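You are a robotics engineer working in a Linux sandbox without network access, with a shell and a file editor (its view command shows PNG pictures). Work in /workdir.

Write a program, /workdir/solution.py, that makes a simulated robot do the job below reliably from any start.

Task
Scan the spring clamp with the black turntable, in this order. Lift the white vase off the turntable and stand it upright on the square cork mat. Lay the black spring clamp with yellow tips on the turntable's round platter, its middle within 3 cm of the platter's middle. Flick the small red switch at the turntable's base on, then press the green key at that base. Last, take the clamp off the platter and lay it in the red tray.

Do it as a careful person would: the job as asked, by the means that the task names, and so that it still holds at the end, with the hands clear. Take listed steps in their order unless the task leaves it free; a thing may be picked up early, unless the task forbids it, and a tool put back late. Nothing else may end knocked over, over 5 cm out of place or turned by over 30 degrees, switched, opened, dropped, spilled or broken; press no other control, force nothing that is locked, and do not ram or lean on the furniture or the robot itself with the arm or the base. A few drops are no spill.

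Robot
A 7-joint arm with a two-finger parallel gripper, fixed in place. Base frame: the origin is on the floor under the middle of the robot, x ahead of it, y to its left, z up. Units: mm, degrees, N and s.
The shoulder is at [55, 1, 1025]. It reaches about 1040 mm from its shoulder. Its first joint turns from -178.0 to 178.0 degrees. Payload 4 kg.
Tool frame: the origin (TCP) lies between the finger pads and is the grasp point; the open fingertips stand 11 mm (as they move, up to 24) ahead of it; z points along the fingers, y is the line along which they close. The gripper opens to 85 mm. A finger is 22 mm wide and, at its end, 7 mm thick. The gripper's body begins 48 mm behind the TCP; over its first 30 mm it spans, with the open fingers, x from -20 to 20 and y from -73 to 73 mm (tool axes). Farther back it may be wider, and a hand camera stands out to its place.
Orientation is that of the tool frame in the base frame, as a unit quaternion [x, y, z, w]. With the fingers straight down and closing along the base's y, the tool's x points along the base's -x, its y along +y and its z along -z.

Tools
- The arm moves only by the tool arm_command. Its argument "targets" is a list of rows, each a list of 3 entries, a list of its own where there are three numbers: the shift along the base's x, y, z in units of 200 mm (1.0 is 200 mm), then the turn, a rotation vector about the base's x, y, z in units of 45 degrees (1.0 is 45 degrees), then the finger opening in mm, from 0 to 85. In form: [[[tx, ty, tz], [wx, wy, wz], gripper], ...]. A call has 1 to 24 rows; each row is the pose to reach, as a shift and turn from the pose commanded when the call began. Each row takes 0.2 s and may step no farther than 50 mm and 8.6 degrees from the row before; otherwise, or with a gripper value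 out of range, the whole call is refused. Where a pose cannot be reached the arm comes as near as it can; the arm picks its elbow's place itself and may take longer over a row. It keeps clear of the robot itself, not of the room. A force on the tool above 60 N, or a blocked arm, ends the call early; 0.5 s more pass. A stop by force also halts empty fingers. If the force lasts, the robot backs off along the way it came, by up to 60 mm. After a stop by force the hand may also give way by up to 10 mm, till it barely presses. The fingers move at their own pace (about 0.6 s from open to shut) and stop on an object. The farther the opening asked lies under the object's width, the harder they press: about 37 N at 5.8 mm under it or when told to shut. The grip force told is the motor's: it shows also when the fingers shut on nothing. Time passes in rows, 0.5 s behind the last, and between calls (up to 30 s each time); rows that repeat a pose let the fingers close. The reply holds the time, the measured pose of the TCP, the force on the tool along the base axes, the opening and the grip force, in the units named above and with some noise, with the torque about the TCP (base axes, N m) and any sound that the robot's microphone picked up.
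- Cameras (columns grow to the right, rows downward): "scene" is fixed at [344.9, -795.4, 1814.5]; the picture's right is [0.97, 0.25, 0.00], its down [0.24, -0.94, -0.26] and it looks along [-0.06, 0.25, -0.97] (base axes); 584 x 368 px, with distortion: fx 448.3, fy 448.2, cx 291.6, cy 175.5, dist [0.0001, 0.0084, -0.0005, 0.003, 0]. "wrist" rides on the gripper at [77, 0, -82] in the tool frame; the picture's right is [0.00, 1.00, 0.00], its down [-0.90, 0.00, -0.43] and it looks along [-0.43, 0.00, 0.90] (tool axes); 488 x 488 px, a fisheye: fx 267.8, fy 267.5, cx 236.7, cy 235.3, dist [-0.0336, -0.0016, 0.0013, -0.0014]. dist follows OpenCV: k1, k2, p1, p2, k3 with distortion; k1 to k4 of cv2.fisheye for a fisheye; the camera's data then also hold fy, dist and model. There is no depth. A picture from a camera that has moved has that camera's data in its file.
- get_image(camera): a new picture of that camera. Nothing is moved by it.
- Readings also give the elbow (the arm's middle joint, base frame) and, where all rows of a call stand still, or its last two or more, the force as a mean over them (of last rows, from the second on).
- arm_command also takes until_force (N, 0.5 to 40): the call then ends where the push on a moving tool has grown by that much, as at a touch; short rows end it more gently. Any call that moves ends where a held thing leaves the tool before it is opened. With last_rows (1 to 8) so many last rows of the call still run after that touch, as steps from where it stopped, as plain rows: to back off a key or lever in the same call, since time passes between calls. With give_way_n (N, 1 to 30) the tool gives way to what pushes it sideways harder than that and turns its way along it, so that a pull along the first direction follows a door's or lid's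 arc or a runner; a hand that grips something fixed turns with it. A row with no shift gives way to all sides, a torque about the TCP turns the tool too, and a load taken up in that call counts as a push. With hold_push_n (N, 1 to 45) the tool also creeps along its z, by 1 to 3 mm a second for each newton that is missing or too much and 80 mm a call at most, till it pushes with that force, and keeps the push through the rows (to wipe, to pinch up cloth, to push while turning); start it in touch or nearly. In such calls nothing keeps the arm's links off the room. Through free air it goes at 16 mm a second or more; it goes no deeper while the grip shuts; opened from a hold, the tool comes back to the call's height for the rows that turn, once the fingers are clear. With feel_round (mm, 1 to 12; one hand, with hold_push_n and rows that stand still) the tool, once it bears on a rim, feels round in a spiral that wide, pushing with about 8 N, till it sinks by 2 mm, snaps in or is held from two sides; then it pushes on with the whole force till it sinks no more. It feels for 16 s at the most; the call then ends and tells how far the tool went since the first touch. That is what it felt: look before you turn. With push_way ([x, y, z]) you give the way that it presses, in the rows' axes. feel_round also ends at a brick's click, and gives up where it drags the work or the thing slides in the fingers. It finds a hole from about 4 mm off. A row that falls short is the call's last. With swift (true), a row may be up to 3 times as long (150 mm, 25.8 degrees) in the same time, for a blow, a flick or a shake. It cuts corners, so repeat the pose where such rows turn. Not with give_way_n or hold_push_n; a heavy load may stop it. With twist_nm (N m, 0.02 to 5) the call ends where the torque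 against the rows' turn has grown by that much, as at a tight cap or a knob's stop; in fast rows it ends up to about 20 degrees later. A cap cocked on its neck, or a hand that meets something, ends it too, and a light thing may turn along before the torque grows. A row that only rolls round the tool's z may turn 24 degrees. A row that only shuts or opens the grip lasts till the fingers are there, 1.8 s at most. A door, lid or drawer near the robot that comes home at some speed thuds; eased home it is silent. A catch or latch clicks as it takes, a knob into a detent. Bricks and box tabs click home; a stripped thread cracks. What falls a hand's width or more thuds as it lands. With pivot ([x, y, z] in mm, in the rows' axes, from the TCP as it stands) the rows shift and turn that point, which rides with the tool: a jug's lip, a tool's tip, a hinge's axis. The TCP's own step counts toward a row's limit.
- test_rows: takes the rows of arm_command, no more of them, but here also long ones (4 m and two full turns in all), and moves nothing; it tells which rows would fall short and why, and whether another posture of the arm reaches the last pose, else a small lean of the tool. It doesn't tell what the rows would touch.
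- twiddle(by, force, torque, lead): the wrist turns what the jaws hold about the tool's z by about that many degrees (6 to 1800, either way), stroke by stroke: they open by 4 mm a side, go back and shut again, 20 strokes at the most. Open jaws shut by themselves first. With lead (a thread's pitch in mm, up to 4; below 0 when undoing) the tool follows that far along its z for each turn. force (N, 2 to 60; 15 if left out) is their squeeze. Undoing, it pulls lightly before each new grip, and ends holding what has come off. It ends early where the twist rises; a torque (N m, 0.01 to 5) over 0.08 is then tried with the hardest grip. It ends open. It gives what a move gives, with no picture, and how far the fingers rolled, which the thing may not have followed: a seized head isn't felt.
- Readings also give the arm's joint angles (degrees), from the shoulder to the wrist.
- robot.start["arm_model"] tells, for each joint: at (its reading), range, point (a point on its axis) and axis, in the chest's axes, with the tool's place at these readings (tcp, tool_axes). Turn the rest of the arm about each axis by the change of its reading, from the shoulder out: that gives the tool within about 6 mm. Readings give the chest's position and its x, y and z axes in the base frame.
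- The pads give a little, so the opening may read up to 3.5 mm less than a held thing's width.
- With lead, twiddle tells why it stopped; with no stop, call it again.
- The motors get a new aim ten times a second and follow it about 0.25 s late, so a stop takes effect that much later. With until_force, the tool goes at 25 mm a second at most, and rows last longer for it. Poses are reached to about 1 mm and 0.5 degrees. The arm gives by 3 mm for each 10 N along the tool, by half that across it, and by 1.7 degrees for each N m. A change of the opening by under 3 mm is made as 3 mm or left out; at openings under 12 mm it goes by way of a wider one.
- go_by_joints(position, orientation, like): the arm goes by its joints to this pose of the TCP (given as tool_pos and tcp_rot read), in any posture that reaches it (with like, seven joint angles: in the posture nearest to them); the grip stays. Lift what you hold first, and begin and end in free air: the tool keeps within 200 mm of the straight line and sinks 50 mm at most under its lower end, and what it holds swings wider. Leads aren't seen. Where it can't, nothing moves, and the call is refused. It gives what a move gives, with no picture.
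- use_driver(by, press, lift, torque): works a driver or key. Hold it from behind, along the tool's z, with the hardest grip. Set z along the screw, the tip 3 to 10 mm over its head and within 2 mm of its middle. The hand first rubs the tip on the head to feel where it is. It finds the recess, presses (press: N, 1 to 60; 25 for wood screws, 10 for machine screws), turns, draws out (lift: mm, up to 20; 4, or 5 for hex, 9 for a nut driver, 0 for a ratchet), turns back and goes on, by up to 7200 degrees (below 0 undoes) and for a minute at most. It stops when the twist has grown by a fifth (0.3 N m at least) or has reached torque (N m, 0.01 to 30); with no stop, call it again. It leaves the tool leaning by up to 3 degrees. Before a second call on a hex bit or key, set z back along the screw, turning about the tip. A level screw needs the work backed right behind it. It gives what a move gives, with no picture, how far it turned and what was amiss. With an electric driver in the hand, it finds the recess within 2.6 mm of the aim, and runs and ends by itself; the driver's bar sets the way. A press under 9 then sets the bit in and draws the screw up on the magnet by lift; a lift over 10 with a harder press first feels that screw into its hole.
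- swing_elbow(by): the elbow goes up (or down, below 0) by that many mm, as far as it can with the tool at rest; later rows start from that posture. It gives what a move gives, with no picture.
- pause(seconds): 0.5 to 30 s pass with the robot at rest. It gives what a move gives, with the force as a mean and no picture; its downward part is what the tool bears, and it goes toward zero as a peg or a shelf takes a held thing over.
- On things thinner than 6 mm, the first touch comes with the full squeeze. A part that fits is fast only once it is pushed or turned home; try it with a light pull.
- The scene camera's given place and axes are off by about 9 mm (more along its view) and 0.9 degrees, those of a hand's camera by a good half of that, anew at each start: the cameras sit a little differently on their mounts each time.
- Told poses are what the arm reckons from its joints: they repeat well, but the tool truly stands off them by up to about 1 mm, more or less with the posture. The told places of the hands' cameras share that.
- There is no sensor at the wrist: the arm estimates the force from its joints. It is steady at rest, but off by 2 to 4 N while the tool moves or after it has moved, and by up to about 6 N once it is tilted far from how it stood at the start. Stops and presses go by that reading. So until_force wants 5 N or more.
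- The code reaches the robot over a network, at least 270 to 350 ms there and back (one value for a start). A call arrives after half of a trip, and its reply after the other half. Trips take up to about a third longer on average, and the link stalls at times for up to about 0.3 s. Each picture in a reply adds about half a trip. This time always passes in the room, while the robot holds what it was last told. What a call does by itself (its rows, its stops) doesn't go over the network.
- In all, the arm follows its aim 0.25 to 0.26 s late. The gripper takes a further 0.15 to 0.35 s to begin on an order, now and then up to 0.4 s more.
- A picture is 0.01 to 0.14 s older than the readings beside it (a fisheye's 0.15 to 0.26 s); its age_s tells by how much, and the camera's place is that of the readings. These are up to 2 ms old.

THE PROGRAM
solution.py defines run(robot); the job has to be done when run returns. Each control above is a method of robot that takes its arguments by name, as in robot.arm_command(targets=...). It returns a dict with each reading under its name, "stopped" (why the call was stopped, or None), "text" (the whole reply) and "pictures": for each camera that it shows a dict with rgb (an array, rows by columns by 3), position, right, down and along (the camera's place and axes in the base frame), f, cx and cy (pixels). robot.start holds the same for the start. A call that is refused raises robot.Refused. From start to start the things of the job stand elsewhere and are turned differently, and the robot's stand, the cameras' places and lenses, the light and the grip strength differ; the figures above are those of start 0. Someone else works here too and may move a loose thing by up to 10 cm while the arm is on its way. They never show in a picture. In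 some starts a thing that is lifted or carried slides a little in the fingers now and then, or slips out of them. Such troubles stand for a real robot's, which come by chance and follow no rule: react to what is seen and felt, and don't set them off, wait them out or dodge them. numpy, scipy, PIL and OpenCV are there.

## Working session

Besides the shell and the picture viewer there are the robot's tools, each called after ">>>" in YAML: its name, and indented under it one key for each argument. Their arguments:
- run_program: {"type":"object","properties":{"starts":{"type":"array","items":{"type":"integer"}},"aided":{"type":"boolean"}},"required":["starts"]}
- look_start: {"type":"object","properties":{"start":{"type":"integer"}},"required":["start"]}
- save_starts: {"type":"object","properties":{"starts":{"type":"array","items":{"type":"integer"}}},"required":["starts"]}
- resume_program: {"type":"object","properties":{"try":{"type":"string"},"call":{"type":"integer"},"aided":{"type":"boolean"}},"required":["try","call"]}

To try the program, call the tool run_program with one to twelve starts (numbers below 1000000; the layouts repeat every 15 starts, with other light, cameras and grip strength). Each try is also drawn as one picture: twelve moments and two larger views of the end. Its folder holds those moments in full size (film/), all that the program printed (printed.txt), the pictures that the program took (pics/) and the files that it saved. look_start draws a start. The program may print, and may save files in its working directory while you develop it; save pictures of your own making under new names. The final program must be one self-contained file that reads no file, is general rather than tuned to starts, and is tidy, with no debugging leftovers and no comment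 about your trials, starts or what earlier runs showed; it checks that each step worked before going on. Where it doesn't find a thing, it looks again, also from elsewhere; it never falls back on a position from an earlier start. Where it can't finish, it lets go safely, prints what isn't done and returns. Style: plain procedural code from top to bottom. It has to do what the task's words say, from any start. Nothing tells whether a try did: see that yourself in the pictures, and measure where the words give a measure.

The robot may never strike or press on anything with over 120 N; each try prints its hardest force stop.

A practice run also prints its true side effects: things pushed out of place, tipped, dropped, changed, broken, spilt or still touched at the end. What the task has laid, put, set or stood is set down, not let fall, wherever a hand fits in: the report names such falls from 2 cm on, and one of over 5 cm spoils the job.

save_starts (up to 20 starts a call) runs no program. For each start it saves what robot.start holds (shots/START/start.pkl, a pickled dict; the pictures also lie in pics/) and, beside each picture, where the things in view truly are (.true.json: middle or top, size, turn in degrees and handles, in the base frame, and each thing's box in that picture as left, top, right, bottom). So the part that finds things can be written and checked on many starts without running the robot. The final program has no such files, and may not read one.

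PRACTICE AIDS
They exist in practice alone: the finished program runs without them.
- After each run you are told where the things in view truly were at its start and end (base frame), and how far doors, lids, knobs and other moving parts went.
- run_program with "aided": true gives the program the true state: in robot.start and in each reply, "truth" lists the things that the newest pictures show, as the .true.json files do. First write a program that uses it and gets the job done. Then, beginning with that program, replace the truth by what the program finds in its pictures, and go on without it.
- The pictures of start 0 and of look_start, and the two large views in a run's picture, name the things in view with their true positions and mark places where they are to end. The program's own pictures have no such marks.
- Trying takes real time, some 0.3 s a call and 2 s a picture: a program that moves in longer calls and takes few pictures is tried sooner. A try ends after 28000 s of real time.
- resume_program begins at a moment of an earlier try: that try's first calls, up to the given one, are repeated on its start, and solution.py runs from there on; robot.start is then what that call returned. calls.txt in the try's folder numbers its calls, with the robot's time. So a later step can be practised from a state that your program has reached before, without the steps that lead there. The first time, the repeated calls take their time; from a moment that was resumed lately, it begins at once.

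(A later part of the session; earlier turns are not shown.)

```bash
cd /workdir && cat dev/p4_job.py
```

```text
# ---------------------------------------------------------------- planning the grasps

APPROACH = 90.0
RELEASE_GAP = 11.0


def backed_off(pose, distance):
    return shifted(pose, -distance * pose[1][:, 2])


def crowding(pose, opening, points, distances=(0, 30, 60, APPROACH)):
    """A cost for the hand's nearness to other things as it comes in along its fingers."""
    room = min(hand_clearance(backed_off(pose, d), opening, points) for d in distances)
    return 100.0 if room < 2 else max(25 - room, 0) / 4 + max(10 - room, 0) ** 2 / 2


def cheapest(options, extra_cost):
    """The best of (cost, choice) pairs, adding the costly extra term only where it can matter."""
    best = np.inf, None
    for cost, choice in sorted(options, key=lambda option: option[0]):
        if cost >= min(best[0], 100):
            break
        cost += extra_cost(choice)
        if cost < best[0]:
            best = cost, choice
    return best


def vase_spot():
    """The mat's middle, or a little aside of it where the hand will need room for the clamp."""
    spot = world["mat"][0] + MAT[2] * UP
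    if "clamp" in world:
        away = (spot - world["clamp"][0]) * [1, 1, 0]
        distance = np.linalg.norm(away)
        spot = spot + away / distance * np.clip(140 - distance, 0, 15)
    return spot


def plan_vase_placing(grip):
    """Upright; or, where the hand cannot turn a fallen vase that far, on its side and turned for a better grasp."""
    spot, points = vase_spot(), obstacles("vase", "mat")
    ways = [(0, flat_pose(*spot, yaw)) for yaw in range(0, 360, 10)]
    if fallen("vase", world["vase"]):
        ways += [(40 + abs(abs(wrap(yaw - radial(spot))) - 105) / 10,
                  compose(flat_pose(*(spot - 30 * heading(yaw)), yaw), ON_ITS_SIDE)) for yaw in range(0, 360, 10)]
    options = []
    for cost, way in ways:
        pose = compose(way, inverse(grip))
        if lowest_point(pose, FULL_OPEN) > spot[2] + 8:
            options.append((cost + max(strain(pose), strain(shifted(pose, 60 * UP))), pose))
    return cheapest(options, lambda pose: crowding(pose, FULL_OPEN, points))


def plan_platter_placing(grip):
    spot = world["turntable"][0] + PLATTER_TOP * UP
    points = obstacles("clamp", "turntable")
    options = []
    for yaw in range(0, 360, 10):
        pose = compose(flat_pose(*spot, yaw), inverse(grip))
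        options.append((max(strain(pose), strain(shifted(pose, 30 * UP))) + abs(wrap(yaw - radial(spot))) / 30, pose))
    return cheapest(options, lambda pose: crowding(pose, 75, points))


def plan_tray_placing(grip):
    """Along the tray and flat, or turned and leaning as little as the arm's reach demands."""
    tray = world["tray"]
    points = obstacles("clamp")
    across = heading(radial(tray[0]) - 90)
    options = []
    for end, skew, lean in itertools.product((0, 180), range(-20, 21, 5), range(0, 25, 2)):
        rotation = turn(across, lean) @ turn(UP, yaw_of(tray) + end + skew)
        load = SURFACE["clamp"] @ rotation.T @ tray[1]
        low, high = load.min(axis=0), load.max(axis=0)
        room = np.min(np.array(TRAY[:2]) - TRAY_WALL - (high - low)[:2] / 2)
        spot = placed(tray, [*(-(low + high)[:2] / 2), TRAY_WALL + 3 - low[2]])
        pose = compose((spot, rotation), inverse(grip))
        if room > 4:
            cost = max(strain(pose), strain(shifted(pose, 45 * UP)))
            options.append((cost + 1.5 * lean + abs(skew) / 10 + 2 * max(10 - room, 0), pose))
    return cheapest(options, lambda pose: crowding(pose, 70, points))


def vase_grasps():
    """Poses with the pads on the vase's shoulder, above its centre of mass."""
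    foot = world["vase"][0]
    for swing, tilt in itertools.product(range(-75, 76, 15), (35, 40, 45, 50)):
        rotation = tool_rotation(radial(foot) + swing, tilt)
        pad_corner = rotation @ [-11, 0, fingertip_lead(62)]
        position = foot + 48 * UP - 4 * heading(radial(foot) + swing) - pad_corner
        yield abs(swing) / 30 + abs(tilt - 45) / 5, (position, rotation), FULL_OPEN


def fallen_vase_grasps():
    """Poses with the pads on both sides of the belly, best leaning far toward the vase's top."""
    vase = world["vase"]
    floor = placed(vase, SURFACE["vase"])[:, 2].min()
    for spin, tilt in itertools.product((0, 180), range(45, 140, 5)):
        rotation = tool_rotation(0, tilt, spin)
        pose = compose(vase, (52 * UP - (fingertip_lead(66) - 8) * rotation[:, 2], rotation))
        if lowest_point(pose, FULL_OPEN) > floor + 8:
            yield abs(tilt - 55) / 10 + spin / 30, pose, FULL_OPEN


def clamp_grasps():
    """Poses with the pads on both sides of the clamp's hinge, where squeezing does not open it."""
    clamp = world["clamp"]
    floor = resting("clamp", clamp)[0][2]
    for end, tilt, opening, ahead in itertools.product((0, 180), range(0, 46, 5), (78, 70, 65), (0, 8, 16)):
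        rotation = tool_rotation(end, tilt)
        pad_corner = rotation @ [-11, 0, fingertip_lead(54)]
        reach_ahead = np.interp(tilt, [0, 20, 30, 45], [11, 9, 5, 0])
        corner = [CLAMP_PIVOT + ahead, 0, 2] - reach_ahead * heading(end)
        cost = abs(tilt - 25) / 8 + end / 90 + (78 - opening) ** 2 / 12 + ahead / 1.5
        pose = compose(clamp, (corner - pad_corner, rotation))
        yield cost, shifted(pose, max(floor + 1.5 - lowest_point(pose, 54), 0) * UP), opening


HELD_WIDTH = {"vase": (36, 72), "clamp": (45, 68)}


def plan_grasp(name, plan_placing):
    """The grasp that is easiest both to take and to set down again."""
    points = obstacles(name, "turntable") if world[name][0][2] > world["bench"] + 50 else obstacles(name)
    grasps = clamp_grasps if name == "clamp" else fallen_vase_grasps if fallen(name, world[name]) else vase_grasps
    options = [(cost + max(strain(pose), strain(shifted(pose, 40 * UP))), (pose, opening))
               for cost, pose, opening in grasps()]
    cost, grasp = cheapest(options, lambda grasp: crowding(*grasp, points)
                           + min(plan_placing(compose(inverse(grasp[0]), world[name]))[0], 70))
    if cost >= 100:
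        raise Trouble(f"the hand finds no way to grasp the {name}")
    return grasp


# ---------------------------------------------------------------- picking and placing

def holding(name):
    return HELD_WIDTH[name][0] < arm["reading"]["width"] < HELD_WIDTH[name][1]


def slipped(name):
    return "left the tool" in str(arm["reading"]["stopped"]) or not holding(name)


def pick(name, plan_placing):
    """Grasp and lift a thing, looking again at each stage of the approach."""
    grasp, opening = plan_grasp(name, plan_placing)
    set_opening(opening)
    grip = compose(inverse(grasp), world[name])
    if not travel(backed_off(grasp, APPROACH)):
        return False
    for distance in (45, 0, None):
        expected = world[name]
        steady = update(look("wrist"), name) and difference(name, world[name], expected) < (12 if distance else 7)
        if steady and distance is not None:
            if name == "vase" and not fallen(name, expected):
                world[name] = world[name][0], expected[1]
            grasp = compose(world[name], inverse(grip))
            steady = move(backed_off(grasp, distance), 10, until_force=15)
        if not steady:
            move(backed_off(grasp, APPROACH), 15)
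            return False
    set_opening(0)
    if holding(name):
        arm["held"] = name, compose(inverse(tool_pose()), world[name])
        arm["taken from"] = tool_pose()
        move(shifted(arm["aim"], 25 * UP), 8)
        if not slipped(name):
            return True
    let_down(name)
    return False


def lower_until_touch(goal, name):
    """Lower the held thing till something bears it, and tell how far above the goal that was."""
    floor = resting(name, compose(goal, arm["held"][1]))[0][2]
    depth = 14 if name == "vase" else max(lowest_point(goal, arm["reading"]["width"]) - floor, 0) + 8
    near, deepest = shifted(goal, 14 * UP), shifted(goal, -depth * UP)
    for _ in range(4):
        before = felt_force()
        path = straight(arm["aim"], near, 6) if arm["aim"][0][2] > near[0][2] else []
        ended = follow(path + straight(path[-1] if path else arm["aim"], deepest, 1.5), until_force=9)
        height = tool_pose()[0][2] - goal[0][2]
        if ended or slipped(name) or height < 3 or felt_force()[2] - before[2] > 1.5:
            break
    return height


def let_go(name):
    """Open the fingers and draw them back the way they came."""
    if arm["held"]:
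        world[name] = resting(name, compose(tool_pose(), arm["held"][1]))
    arm["held"] = None
    set_opening(FULL_OPEN if name == "vase" else np.clip(arm["reading"]["width"] + RELEASE_GAP, 68, FULL_OPEN))
    move(backed_off(arm["aim"], APPROACH), 15)


def let_down(name):
    """Give a grasp up on the spot; whatever is still between the fingers is lowered first."""
    set_opening(0)
    if arm["held"] and holding(name):
        pose = compose(tool_pose(), arm["held"][1])
        lower_until_touch(shifted(tool_pose(), resting(name, pose)[0] - pose[0]), name)
    let_go(name)


def put_back(name):
    travel(shifted(arm["taken from"], 25 * UP))
    let_down(name)


def set_down(name, support, plan_placing):
    """Carry the held thing to its support, making sure to the last of both the support and the grip."""
    hover = {"mat": 24, "turntable": 24, "tray": 55}[support]
    looked_again = False
    for attempt in range(8):
        cost, goal = plan_placing(arm["held"][1])
        arrived = cost < 100 and travel(shifted(goal, hover * UP))
        if slipped(name):
            return let_down(name)
        if not arrived:
            break
        view, expected = look("wrist"), world[support]
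        slid = name == "clamp" and attempt < 4 and update_grip(view)
        if not update(view, support) and not looked_again:
            locate(support)
            looked_again = True
        elif difference(support, world[support], expected) < 7 and not slid:
            if lower_until_touch(goal, name) < 22 or attempt > 4 or slipped(name):
                return let_go(name)
            move(shifted(goal, (hover + 10) * UP), 8)
    put_back(name)


def transfer(name, support, plan_placing, in_place):
    """Bring a thing to its support, till it is seen to lie there."""
    for _ in range(10):
        locate(name)
        if in_place():
            return
        if pick(name, plan_placing):
            set_down(name, support, plan_placing)
    raise Trouble(f"the {name} could not be brought to the {support}")


def vase_on_mat():
    foot = local(world["mat"], world["vase"][0])
    return world["vase"][1][2, 2] > 0.98 and np.abs(foot[:2]).max() < 25


def clamp_on_platter(tolerance=8):
    middle = local(world["turntable"], world["clamp"][0])
    return np.hypot(*middle[:2]) < tolerance and middle[2] > HOUSING[2]


def clamp_in_tray():
    points = local(world["tray"], placed(world["clamp"], SURFACE["clamp"]))
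    return np.all(np.abs(points[:, :2]) < np.array(TRAY[:2]) + 2) and points[:, 2].max() < TRAY[2] + 8


# ---------------------------------------------------------------- the controls

def look_at_controls():
    """Fix the turntable's pose from in front of it, and return that view."""
    set_opening(FULL_OPEN)
    for _ in range(3):
        expected = world["turntable"]
        target = placed(expected, [-100, 20, 40])
        travel(viewpoint(target, 210, wrap(yaw_of(expected) - radial(target)), 35))
        view = look("wrist")
        if not update(view, "turntable"):
            locate("turntable")
        elif difference("turntable", world["turntable"], expected) < 25:
            return view
    raise Trouble("the turntable's controls cannot be made out")


def flick_lever(depth):
    """Slip one fingertip under the lever, with the hand on its side, and lift till it snaps over."""
    turntable = world["turntable"]
    inward = turntable[1][:, 0]
    fingertip = placed(turntable, SWITCH_PIVOT + [depth - 16, 0, -21.5])
    options = []
    for spin in (-90, 90):
        rotation = tool_rotation(yaw_of(turntable), 55, spin)
        edge = rotation @ [0, -np.sign(rotation[2, 1]) * FULL_OPEN / 2, fingertip_lead(FULL_OPEN)]
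        options.append((fingertip - edge, rotation))
    under = min(options, key=lambda pose: abs(wrist_twist(pose)))
    before = shifted(under, -18 * inward + 3 * UP)
    if not travel(backed_off(before, 50)):
        return
    if move(before, 10, until_force=15):
        move(under, 3, until_force=10)
        clicks = arm["clicks"]
        for lift in range(7, 50, 3):            # the arm gives way under a stiff lever
            moved = move(shifted(under, lift * UP - 0.2 * min(lift, 14) * inward), 2)
            if not moved or arm["clicks"] > clicks or tool_pose()[0][2] - under[0][2] > 22:
                break
        move((tool_pose()[0] - 4 * UP, under[1]), 8)
        move(shifted(arm["aim"], -20 * inward), 8)
    move(backed_off(before, 60))


def push_key():
    """Push the key straight in with the tips of the shut fingers.  True if it clicked."""
    set_opening(0)
    turntable = world["turntable"]
    inward = turntable[1][:, 0]
    rotation = tool_rotation(yaw_of(turntable), 50)
    touching = placed(turntable, KEY_FACE) - rotation @ [11, 0, fingertip_lead(0)], rotation
    before = shifted(touching, -8 * inward)
    if not travel(backed_off(before, 40)):
        return False
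    clicks = arm["clicks"]
    moved = update(look("wrist"), "clamp") and not clamp_on_platter(15)
    if not moved and move(before, 10, rest=2, until_force=15):
        unloaded, pushes_since_click = felt_force(), 0
        for depth in np.arange(1, 30, 1.5):
            move(shifted(touching, depth * inward), 2, rest=2)
            pushes_since_click += arm["clicks"] > clicks
            force, advance = (unloaded - felt_force()) @ inward, (tool_pose()[0] - touching[0]) @ inward
            if force > (8 if pushes_since_click > 2 else 42) or advance > 11:
                break
        move(shifted(before, -15 * inward), 8)
    move(backed_off(before, 60))
    return arm["clicks"] > clicks


# ---------------------------------------------------------------- the job

def stand_vase_on_mat():
    transfer("vase", "mat", plan_vase_placing, vase_on_mat)


def lay_clamp_on_platter():
    transfer("clamp", "turntable", plan_platter_placing, clamp_on_platter)


def ready_to_scan():
    """A view of the controls, with the clamp seen to lie in the platter's middle still."""
    view = look_at_controls()
    if not (update(view, "clamp") and clamp_on_platter(10)):
        lay_clamp_on_platter()
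        view = look_at_controls()
    return view


def switch_on():
    for depth in (0, 2, 4, 1):
        if switch_is_on(ready_to_scan()):
            return
        flick_lever(depth)
    if not switch_is_on(look_at_controls()):
        raise Trouble("the switch does not stay on")


def press_key():
    for attempt in range(4):
        if attempt:
            ready_to_scan()
        if push_key():
            return
    raise Trouble("the key does not click")


def lay_clamp_in_tray():
    set_opening(FULL_OPEN)
    transfer("clamp", "tray", plan_tray_placing, clamp_in_tray)


STEPS = (("finding the things", survey),
         ("standing the vase on the mat", stand_vase_on_mat),
         ("laying the clamp on the platter", lay_clamp_on_platter),
         ("flicking the switch on", switch_on),
         ("pressing the key", press_key),
         ("laying the clamp in the tray", lay_clamp_in_tray),
         ("checking that the vase still stands on the mat", stand_vase_on_mat))


def withdraw():
    """Put back whatever is still held, and raise the hand clear."""
    if arm["held"]:
        put_back(arm["held"][0])
    travel(aloft(arm["aim"]))


def run(robot):
    arm.update(robot=robot, reading=robot.start, opening=FULL_OPEN, held=None, clicks=0)
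    arm["shoulder"] = np.array(robot.start["chest position"]) + [*robot.start["arm_model"]["point"][0][:2], 0]
    arm["aim"], arm["camera error"] = tool_pose(), small_pose(np.zeros(6))
    world.clear()
    world["bench"] = BENCH_HEIGHT_GUESS
    for index, (_, step) in enumerate(STEPS):
        try:
            step()
        except (Trouble, robot.Refused) as trouble:
            print(f"Stopped: {trouble}.  Not done: {'; '.join(title for title, _ in STEPS[index:])}.")
            break
    else:
        print("Done: the vase stands on the mat, the clamp was scanned and lies in the tray.")
    withdraw()
```

```bash
cd /workdir && cat dev/p2_move.py dev/p3_look.py
```

```text
# ---------------------------------------------------------------- moving

def remember(reading):
    arm["reading"] = reading
    return reading


def tool_pose():
    reading = arm["reading"]
    return np.array(reading["tool_pos"], float), Rotation.from_quat(reading["tcp_rot"]).as_matrix()


def felt_force():
    return np.array(arm["reading"].get("mean force", arm["reading"]["wrist_force"]), float)


def follow(poses, **guards):
    """Go through the poses, one to a row.  False if the arm was stopped or fell short."""
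    for first in range(0, len(poses), 24):
        batch, base = poses[first:first + 24], arm["aim"]
        rows = [[((position - base[0]) / 200).tolist(),
                 (Rotation.from_matrix(rotation @ base[1].T).as_rotvec(degrees=True) / 45).tolist(),
                 float(arm["opening"])] for position, rotation in batch]
        reading = remember(arm["robot"].arm_command(targets=rows, **guards))
        arm["clicks"] += "click" in str(reading.get("heard"))
        if reading["stopped"] or "short" in reading["text"]:
            arm["aim"] = tool_pose()
            return False
        arm["aim"] = batch[-1]
    return True


def straight(start, end, step):
    swing = Rotation.from_matrix(end[1] @ start[1].T).as_rotvec()
    count = int(max(np.linalg.norm(end[0] - start[0]) / step, np.degrees(np.linalg.norm(swing)) / 7)) + 1
    return [(start[0] + s * (end[0] - start[0]), Rotation.from_rotvec(s * swing).as_matrix() @ start[1])
            for s in np.arange(1, count + 1) / count]


def move(pose, step=20.0, rest=1, **guards):
    return follow(straight(arm["aim"], pose, step) + [pose] * rest, **guards)


def set_opening(opening):
    arm["opening"] = opening
    follow([arm["aim"]] * 5)
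    return arm["reading"]["width"]


def sweep(start, end, step):
    """Poses along an arc round the robot, with the wrist turning the way that keeps it off its limit."""
    def described(pose):
        offset = pose[0] - arm["shoulder"]
        twist = wrist_twist(pose)
        lean = Rotation.from_matrix(turn(UP, -bearing(offset)) @ pose[1]
                                    @ tool_rotation(twist, 0).T).as_rotvec()
        return np.r_[np.hypot(*offset[:2]), bearing(offset), offset[2], twist, lean]

    def pose_at(values):
        position = arm["shoulder"] + values[0] * heading(values[1]) + values[2] * UP
        return position, (turn(UP, values[1]) @ Rotation.from_rotvec(values[4:]).as_matrix()
                          @ tool_rotation(values[3], 0))

    a, b = described(start), described(end)
    probes = [pose_at(a + s * (b - a)) for s in np.linspace(0, 1, 11)]
    rows = max(max(np.linalg.norm(q[0] - p[0]) / step,
                   np.degrees(Rotation.from_matrix(q[1] @ p[1].T).magnitude()) / 7.5)
               for p, q in zip(probes, probes[1:]))
    count = int(10 * rows) + 1
    return [pose_at(a + s * (b - a)) for s in np.arange(1, count + 1) / count]


def room_at(pose, points):
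    """The gap between the hand, with what it holds, and the bench or the other things."""
    room = min(hand_clearance(pose, arm["opening"], points.data),
               lowest_point(pose, arm["opening"]) - world["bench"])
    if arm["held"]:
        name, grip = arm["held"]
        load = placed(compose(pose, grip), SURFACE[name])
        room = min(room, points.query(load)[0].min(), load[:, 2].min() - world["bench"])
    return room


def things_in_the_way():
    return cKDTree(obstacles(arm["held"][0] if arm["held"] else None))


def free_path(goal):
    """Poses to a goal in free air, rising as far as it takes to pass over the things on the way."""
    start, points = arm["aim"], things_in_the_way()
    step = 25.0 if arm["held"] else 45.0
    for height in min(start[0][2], goal[0][2]) + np.arange(0, 300, 10):
        above = [shifted(pose, max(height - pose[0][2], 0) * UP) for pose in (start, goal)]
        across = sweep(*above, step)
        if all(room_at(pose, points) >= 20 for pose in above + across):
            break
    rise = straight(start, above[0], 20) if height > start[0][2] else []
    descent = straight(above[1], goal, 20) if height > goal[0][2] else []
    return rise + across + descent + [goal]


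def aloft(pose):
    """The pose raised well over everything on the bench, and drawn in as far as the reach demands."""
    pose = shifted(pose, max(world["bench"] + 320 - pose[0][2], 0) * UP)
    outward = heading(radial(pose[0]))
    return min((shifted(pose, shift * outward) for shift in range(-200, 101, 20)),
               key=lambda moved: strain(moved) + np.linalg.norm(moved[0] - pose[0]) / 40)


def wound_up():
    return np.any(np.abs(arm["reading"]["joint angles"])[[2, 4, 6]] > [85, 90, 160])


def unwind(goal):
    """Ease the last joint off its limit, rise clear of the things, and go by the joints to high
    above the goal, with the elbow up and the wrist not rolled over."""
    robot, last_joint = arm["robot"], arm["reading"]["joint angles"][6]
    roll = np.sign(last_joint) * np.clip(abs(last_joint) - 130, 0, 45)
    move((arm["aim"][0] + 60 * UP, arm["aim"][1] @ turn(UP, roll)))
    if not move(aloft(arm["aim"]), 30):
        return
    over = aloft(goal)
    like = posture(over)
    if abs(like[4]) > 90:
        like[4:] = wrap(like[4] + 180), -like[5], wrap(like[6] + 180)
    try:
        remember(robot.go_by_joints(position=over[0].tolist(), like=like.tolist(),
                                    orientation=Rotation.from_matrix(over[1]).as_quat().tolist()))
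    except robot.Refused:
        remember(robot.swing_elbow(by=300))
    arm["aim"] = tool_pose()


def travel(goal):
    """Go to a pose in free air, in a posture that leaves the joints room to work."""
    for attempt in range(3):
        arrived = follow(free_path(goal))
        arm["aim"] = tool_pose()
        if arm["reading"]["stopped"] or attempt == 2 or arrived and (attempt or not wound_up()):
            return arrived
        unwind(goal)


def viewpoint(target, distance, azimuth=0.0, slant=10.0):
    """A pose from which the hand's camera sees the target clear of the fingers.

    The azimuth counts from straight out and the slant from straight down; the pose departs
    from both as little as the arm's reach and the things nearby allow.  What the hand holds
    is kept level."""
    options = []
    for swing, lean in itertools.product(range(-90, 91, 15), range(-10, 41, 5)):
        direction = radial(target) + azimuth + swing
        if arm["held"]:
            rotation = turn(UP, direction - bearing(arm["aim"][1][:, 0])) @ arm["aim"][1]
            sight = rotation @ turn([0, 1, 0], 22 + lean / 2 - CAMERA_LEAN)[:, 2]
        else:
            rotation = tool_rotation(direction, slant + lean + CAMERA_LEAN - 10)
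            sight = tool_rotation(direction, slant + lean)[:, 2]
        pose = target - distance * sight - rotation @ CAMERA_IN_TOOL, rotation
        options.append((strain(pose) + abs(swing) / 10 + abs(lean) / 4, pose))
    options.sort(key=lambda option: option[0])
    points = things_in_the_way()
    for cost, pose in options:
        if cost < 100 and room_at(pose, points) > 20:
            return pose
    return viewpoint(target, distance + 40, azimuth, slant) if distance < 500 else options[0][1]



# ---------------------------------------------------------------- looking

LOOSE_THINGS = ("tray", "mat", "clamp", "vase")


def look(camera):
    view = make_view(arm["robot"].get_image(camera=camera)["pictures"][camera])
    if arm["held"]:
        world[arm["held"][0]] = compose(tool_pose(), arm["held"][1])
    if camera == "scene":
        return view
    view["pose"] = compose(view["told"], arm["camera error"])
    return without_hand(view, tool_pose(), arm["reading"]["width"])


def clear_sight(view, name):
    """The view less the vase and the clamp where they may hide the thing sought, and less
    the false edges that the turntable's marks would give the clamp's black arms."""
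    others = [other for other in ("vase", "clamp") if other != name and other in world]
    view = without(view, [shape for other in others for shape in shapes_of(other, world[other])], 3)
    if name == "clamp" and "turntable" in world:
        dark = view["colours"]["dark"].copy()
        for shape in shapes_of("turntable", world["turntable"]):
            paint(dark, project(view, shape), 1)
        view["colours"] = dict(view["colours"], dark=dark)
    return view


def resting(name, pose):
    """The pose laid level on the surface that lies under it."""
    if fallen(name, pose):
        upright = flat_pose(*placed(pose, VASE_BELLY), bearing(pose[1][:, 2]))
        return compose(resting(name, upright), ON_ITS_SIDE)
    rise = 0.0
    for support, (half_x, half_y, top) in (("mat", MAT), ("tray", (*TRAY[:2], TRAY_WALL)), ("turntable", HOUSING)):
        if name in ("vase", "clamp") and support in world:
            x, y = np.abs(local(world[support], pose[0])[:2])
            if x < half_x and y < half_y:
                rise = PLATTER_TOP if support == "turntable" and np.hypot(x, y) < PLATTER_RADIUS + 5 else top
    return flat_pose(*pose[0][:2], world["bench"] + rise, yaw_of(pose))


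def difference(name, a, b):
    """About how far a thing's edge lies from where it was."""
    swing = 0 if name == "vase" else turn_between(name, yaw_of(a), yaw_of(b))
    return np.linalg.norm(a[0] - b[0]) + swing + 60 * np.linalg.norm(a[1][:, 2] - b[1][:, 2])


def best_fit(views, name, starts, freedom, least_met=0.6, least_in_sight=0.35):
    """The fit that the pictures bear out best, or None if they bear out none."""
    if name == "turntable":
        least_met -= 0.15           # its shadow blurs its lower edges
    best = 0, None
    for start in starts:
        pose = fit_outline(views, name, start, freedom)
        in_sight, met, marks = np.transpose([agreement(view, name, pose) for view in views])
        if in_sight.min() > least_in_sight and met.min() > least_met and marks.sum() > best[0]:
            best = marks.sum(), pose
    return best[1]


def search(view, name, centre, reach):
    """Likely poses round a place, on the bench and on whatever else the thing may rest."""
    poses = []
    for rise in (0, PLATTER_TOP) if name in ("vase", "clamp") else (0,):
        place = np.append(centre[:2], world["bench"] + rise)
        poses += rough_poses(view, name, place, reach)
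        if name == "vase":
            poses += [compose(pose, ON_ITS_SIDE) for pose in rough_poses(view, "fallen vase", place, reach)]
    return [resting(name, pose) for pose in poses if abs(resting(name, pose)[0][2] - pose[0][2]) < 15]


def fit_marks(views, turntables, camera_freedom, turntable_freedom):
    """The camera's error and the turntable's pose that best explain the white marks, or None."""
    marks = [white_marks(view, turntable) for view, turntable in zip(views, turntables)]
    if sum(len(screws) + len(dots) / 2 for screws, _, dots in marks) < 3 * len(views):
        return None
    start = resting("turntable", turntables[0])

    def unpack(values):
        return (compose(arm["camera error"], small_pose(values[:6] * camera_freedom)),
                nudged(start, values[6:] * turntable_freedom))

    def errors(values):
        error, turntable = unpack(values)
        return np.concatenate([mark_errors(compose(view["told"], error), view["pinhole"], seen, turntable)
                               for view, seen in zip(views, marks)] + [0.4 * values])

    fit = least_squares(errors, np.zeros(12), loss="soft_l1", f_scale=0.5)
    return unpack(fit.x) if np.median(np.abs(fit.fun[:-12])) < 0.8 else None


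def update(view, name):
    """Find a thing in the hand's picture, where it was or as far off as someone may have moved it."""
    view, expected = clear_sight(view, name), world[name]
    pose = best_fit([view], name, [expected], LEVEL, 0.8, 0.08)
    if pose is None:
        pose = best_fit([view], name, [expected] + search(view, name, expected[0], 140), LEVEL)
    if pose is None:
        pose = best_fit([view], name, [expected], LEVEL, 0.55, 0.08)
        if pose is None or difference(name, pose, expected) > 5:
            return False
    if name == "turntable":
        fit = fit_marks([view], [pose], 0.001, (5, 5, 0.01, 0.01, 0.01, 1))
        pose = pose if fit is None else fit[1]
    world[name] = pose
    return True


def update_grip(view):
    """Allow for how the clamp has slid in the fingers; of a held vase the camera sees too little."""
    pose = best_fit([clear_sight(view, "clamp")], "clamp", [world["clamp"]], IN_HAND, 0.5, 0.08)
    if pose is None or difference("clamp", pose, world["clamp"]) < 6:
        return False
    arm["held"] = "clamp", compose(inverse(tool_pose()), pose)
    return True


def update_neighbours(view, name):
    for other in LOOSE_THINGS:
        if other != name and other in world and not (arm["held"] and arm["held"][0] == other):
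            near = np.linalg.norm(world[other][0] - view["pose"][0]) < 400
            if near and agreement(clear_sight(view, other), other, world[other])[0] > 0.8:
                update(view, other)


def spot(view, name, centre, reach):
    """Find a thing roughly, anywhere round a place."""
    if name == "vase" and name not in world:
        centre, reach = world["turntable"][0], 140
    view = clear_sight(view, name)
    pose = best_fit([view], name, search(view, name, centre, reach), ANY_HEIGHT, 0.75)
    if pose is not None:
        world[name] = resting(name, pose)
    return pose is not None


def hunt(name):
    """Seek a thing all over: with the fixed camera, then with both from several places of the arm."""
    scene = look("scene")
    if spot(scene, name, arm["shoulder"], 1050):
        return
    middle = on_plane(scene["pose"], scene["pinhole"], [scene["pinhole"][:2, 2]], world["bench"])[0]
    direction = radial(world["turntable"][0] if "turntable" in world else middle)
    for swing in (0, -35, 35, -70, 70):
        target = arm["shoulder"] + 620 * heading(direction + swing)
        target[2] = world["bench"]
        travel(viewpoint(target, 470))
        if spot(look("wrist"), name, target, 450) or spot(look("scene"), name, arm["shoulder"], 1050):
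            return
    if name not in world:
        raise Trouble(f"the {name} is nowhere to be seen")


def locate(name):
    """Look at a thing from close by; where it does not seem to lie level, also from a second side."""
    for attempt in range(4):
        if attempt or name not in world:
            hunt(name)
        views = []
        for azimuth, slant in ((0, 10), (45 if attempt % 2 else -45, 25)):
            target = placed(world[name], SURFACE[name][:, 2].mean() * UP)
            travel(viewpoint(target, (300 if name == "turntable" else 240) + 30 * attempt, azimuth, slant))
            view = look("wrist")
            world[name] = resting(name, world[name])
            found = update(view, name)
            views.append(clear_sight(view, name))
            if found and (name not in ("vase", "clamp") or agreement(views[-1], name, world[name])[1] > 0.72):
                update_neighbours(view, name)
                return
        starts = [world[name]] + search(views[-1], name, world[name][0], 140)
        pose = best_fit(views, name, starts, ANY_POSE if name in ("vase", "clamp") else LEVEL, 0.55)
        if pose is not None:
            level = resting(name, pose)
            world[name] = level if difference(name, pose, level) < 8 else pose
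            return
    raise Trouble(f"the {name} cannot be made out")


def calibrate():
    """See the turntable from four sides: that gives its pose, the bench's height and the camera's error."""
    views, turntables = [], []
    for azimuth, slant, distance, aside in ((-55, 15, 300, 60), (0, -5, 260, 0), (55, 15, 300, -60), (20, 38, 290, 0)):
        centre = world["turntable"][0] + PLATTER_TOP * UP
        travel(viewpoint(centre + aside * heading(radial(centre) + azimuth + 90), distance, azimuth, slant))
        view = clear_sight(look("wrist"), "turntable")
        pose = best_fit([view], "turntable", search(view, "turntable", centre, 140), ANY_HEIGHT)
        if pose is not None:
            views.append(view)
            turntables.append(pose)
            world["turntable"] = resting("turntable", pose)
    fit = len(views) > 2 and fit_marks(views, turntables, (4, 4, 8, 0.5, 0.5, 0.5), (40, 40, 3, 0.01, 0.01, 10))
    if fit:
        arm["camera error"], world["turntable"] = fit
        world["bench"] = world["turntable"][0][2]
    return bool(fit)


def survey():
    hunt("turntable")
    scene = look("scene")
    for name in LOOSE_THINGS:
        spot(scene, name, arm["shoulder"], 1050)
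    for _ in range(3):
        if calibrate():
            break
        hunt("turntable")
    else:
        raise Trouble("the turntable cannot be made out")
    for name in ("tray", "clamp", "mat"):
        locate(name)


def switch_is_on(view):
    """Whether the lever's red tip stands up, and no longer down."""
    tips = placed(world["turntable"], [SWITCH_PIVOT + turn([0, 1, 0], angle) @ [-22, 0, 0] for angle in (-25, 25)])
    down, up = sample(cv2.blur(view["colours"]["red"], (3, 3)), project(view, tips)[None])[0]
    return up > 0.5 > down
```

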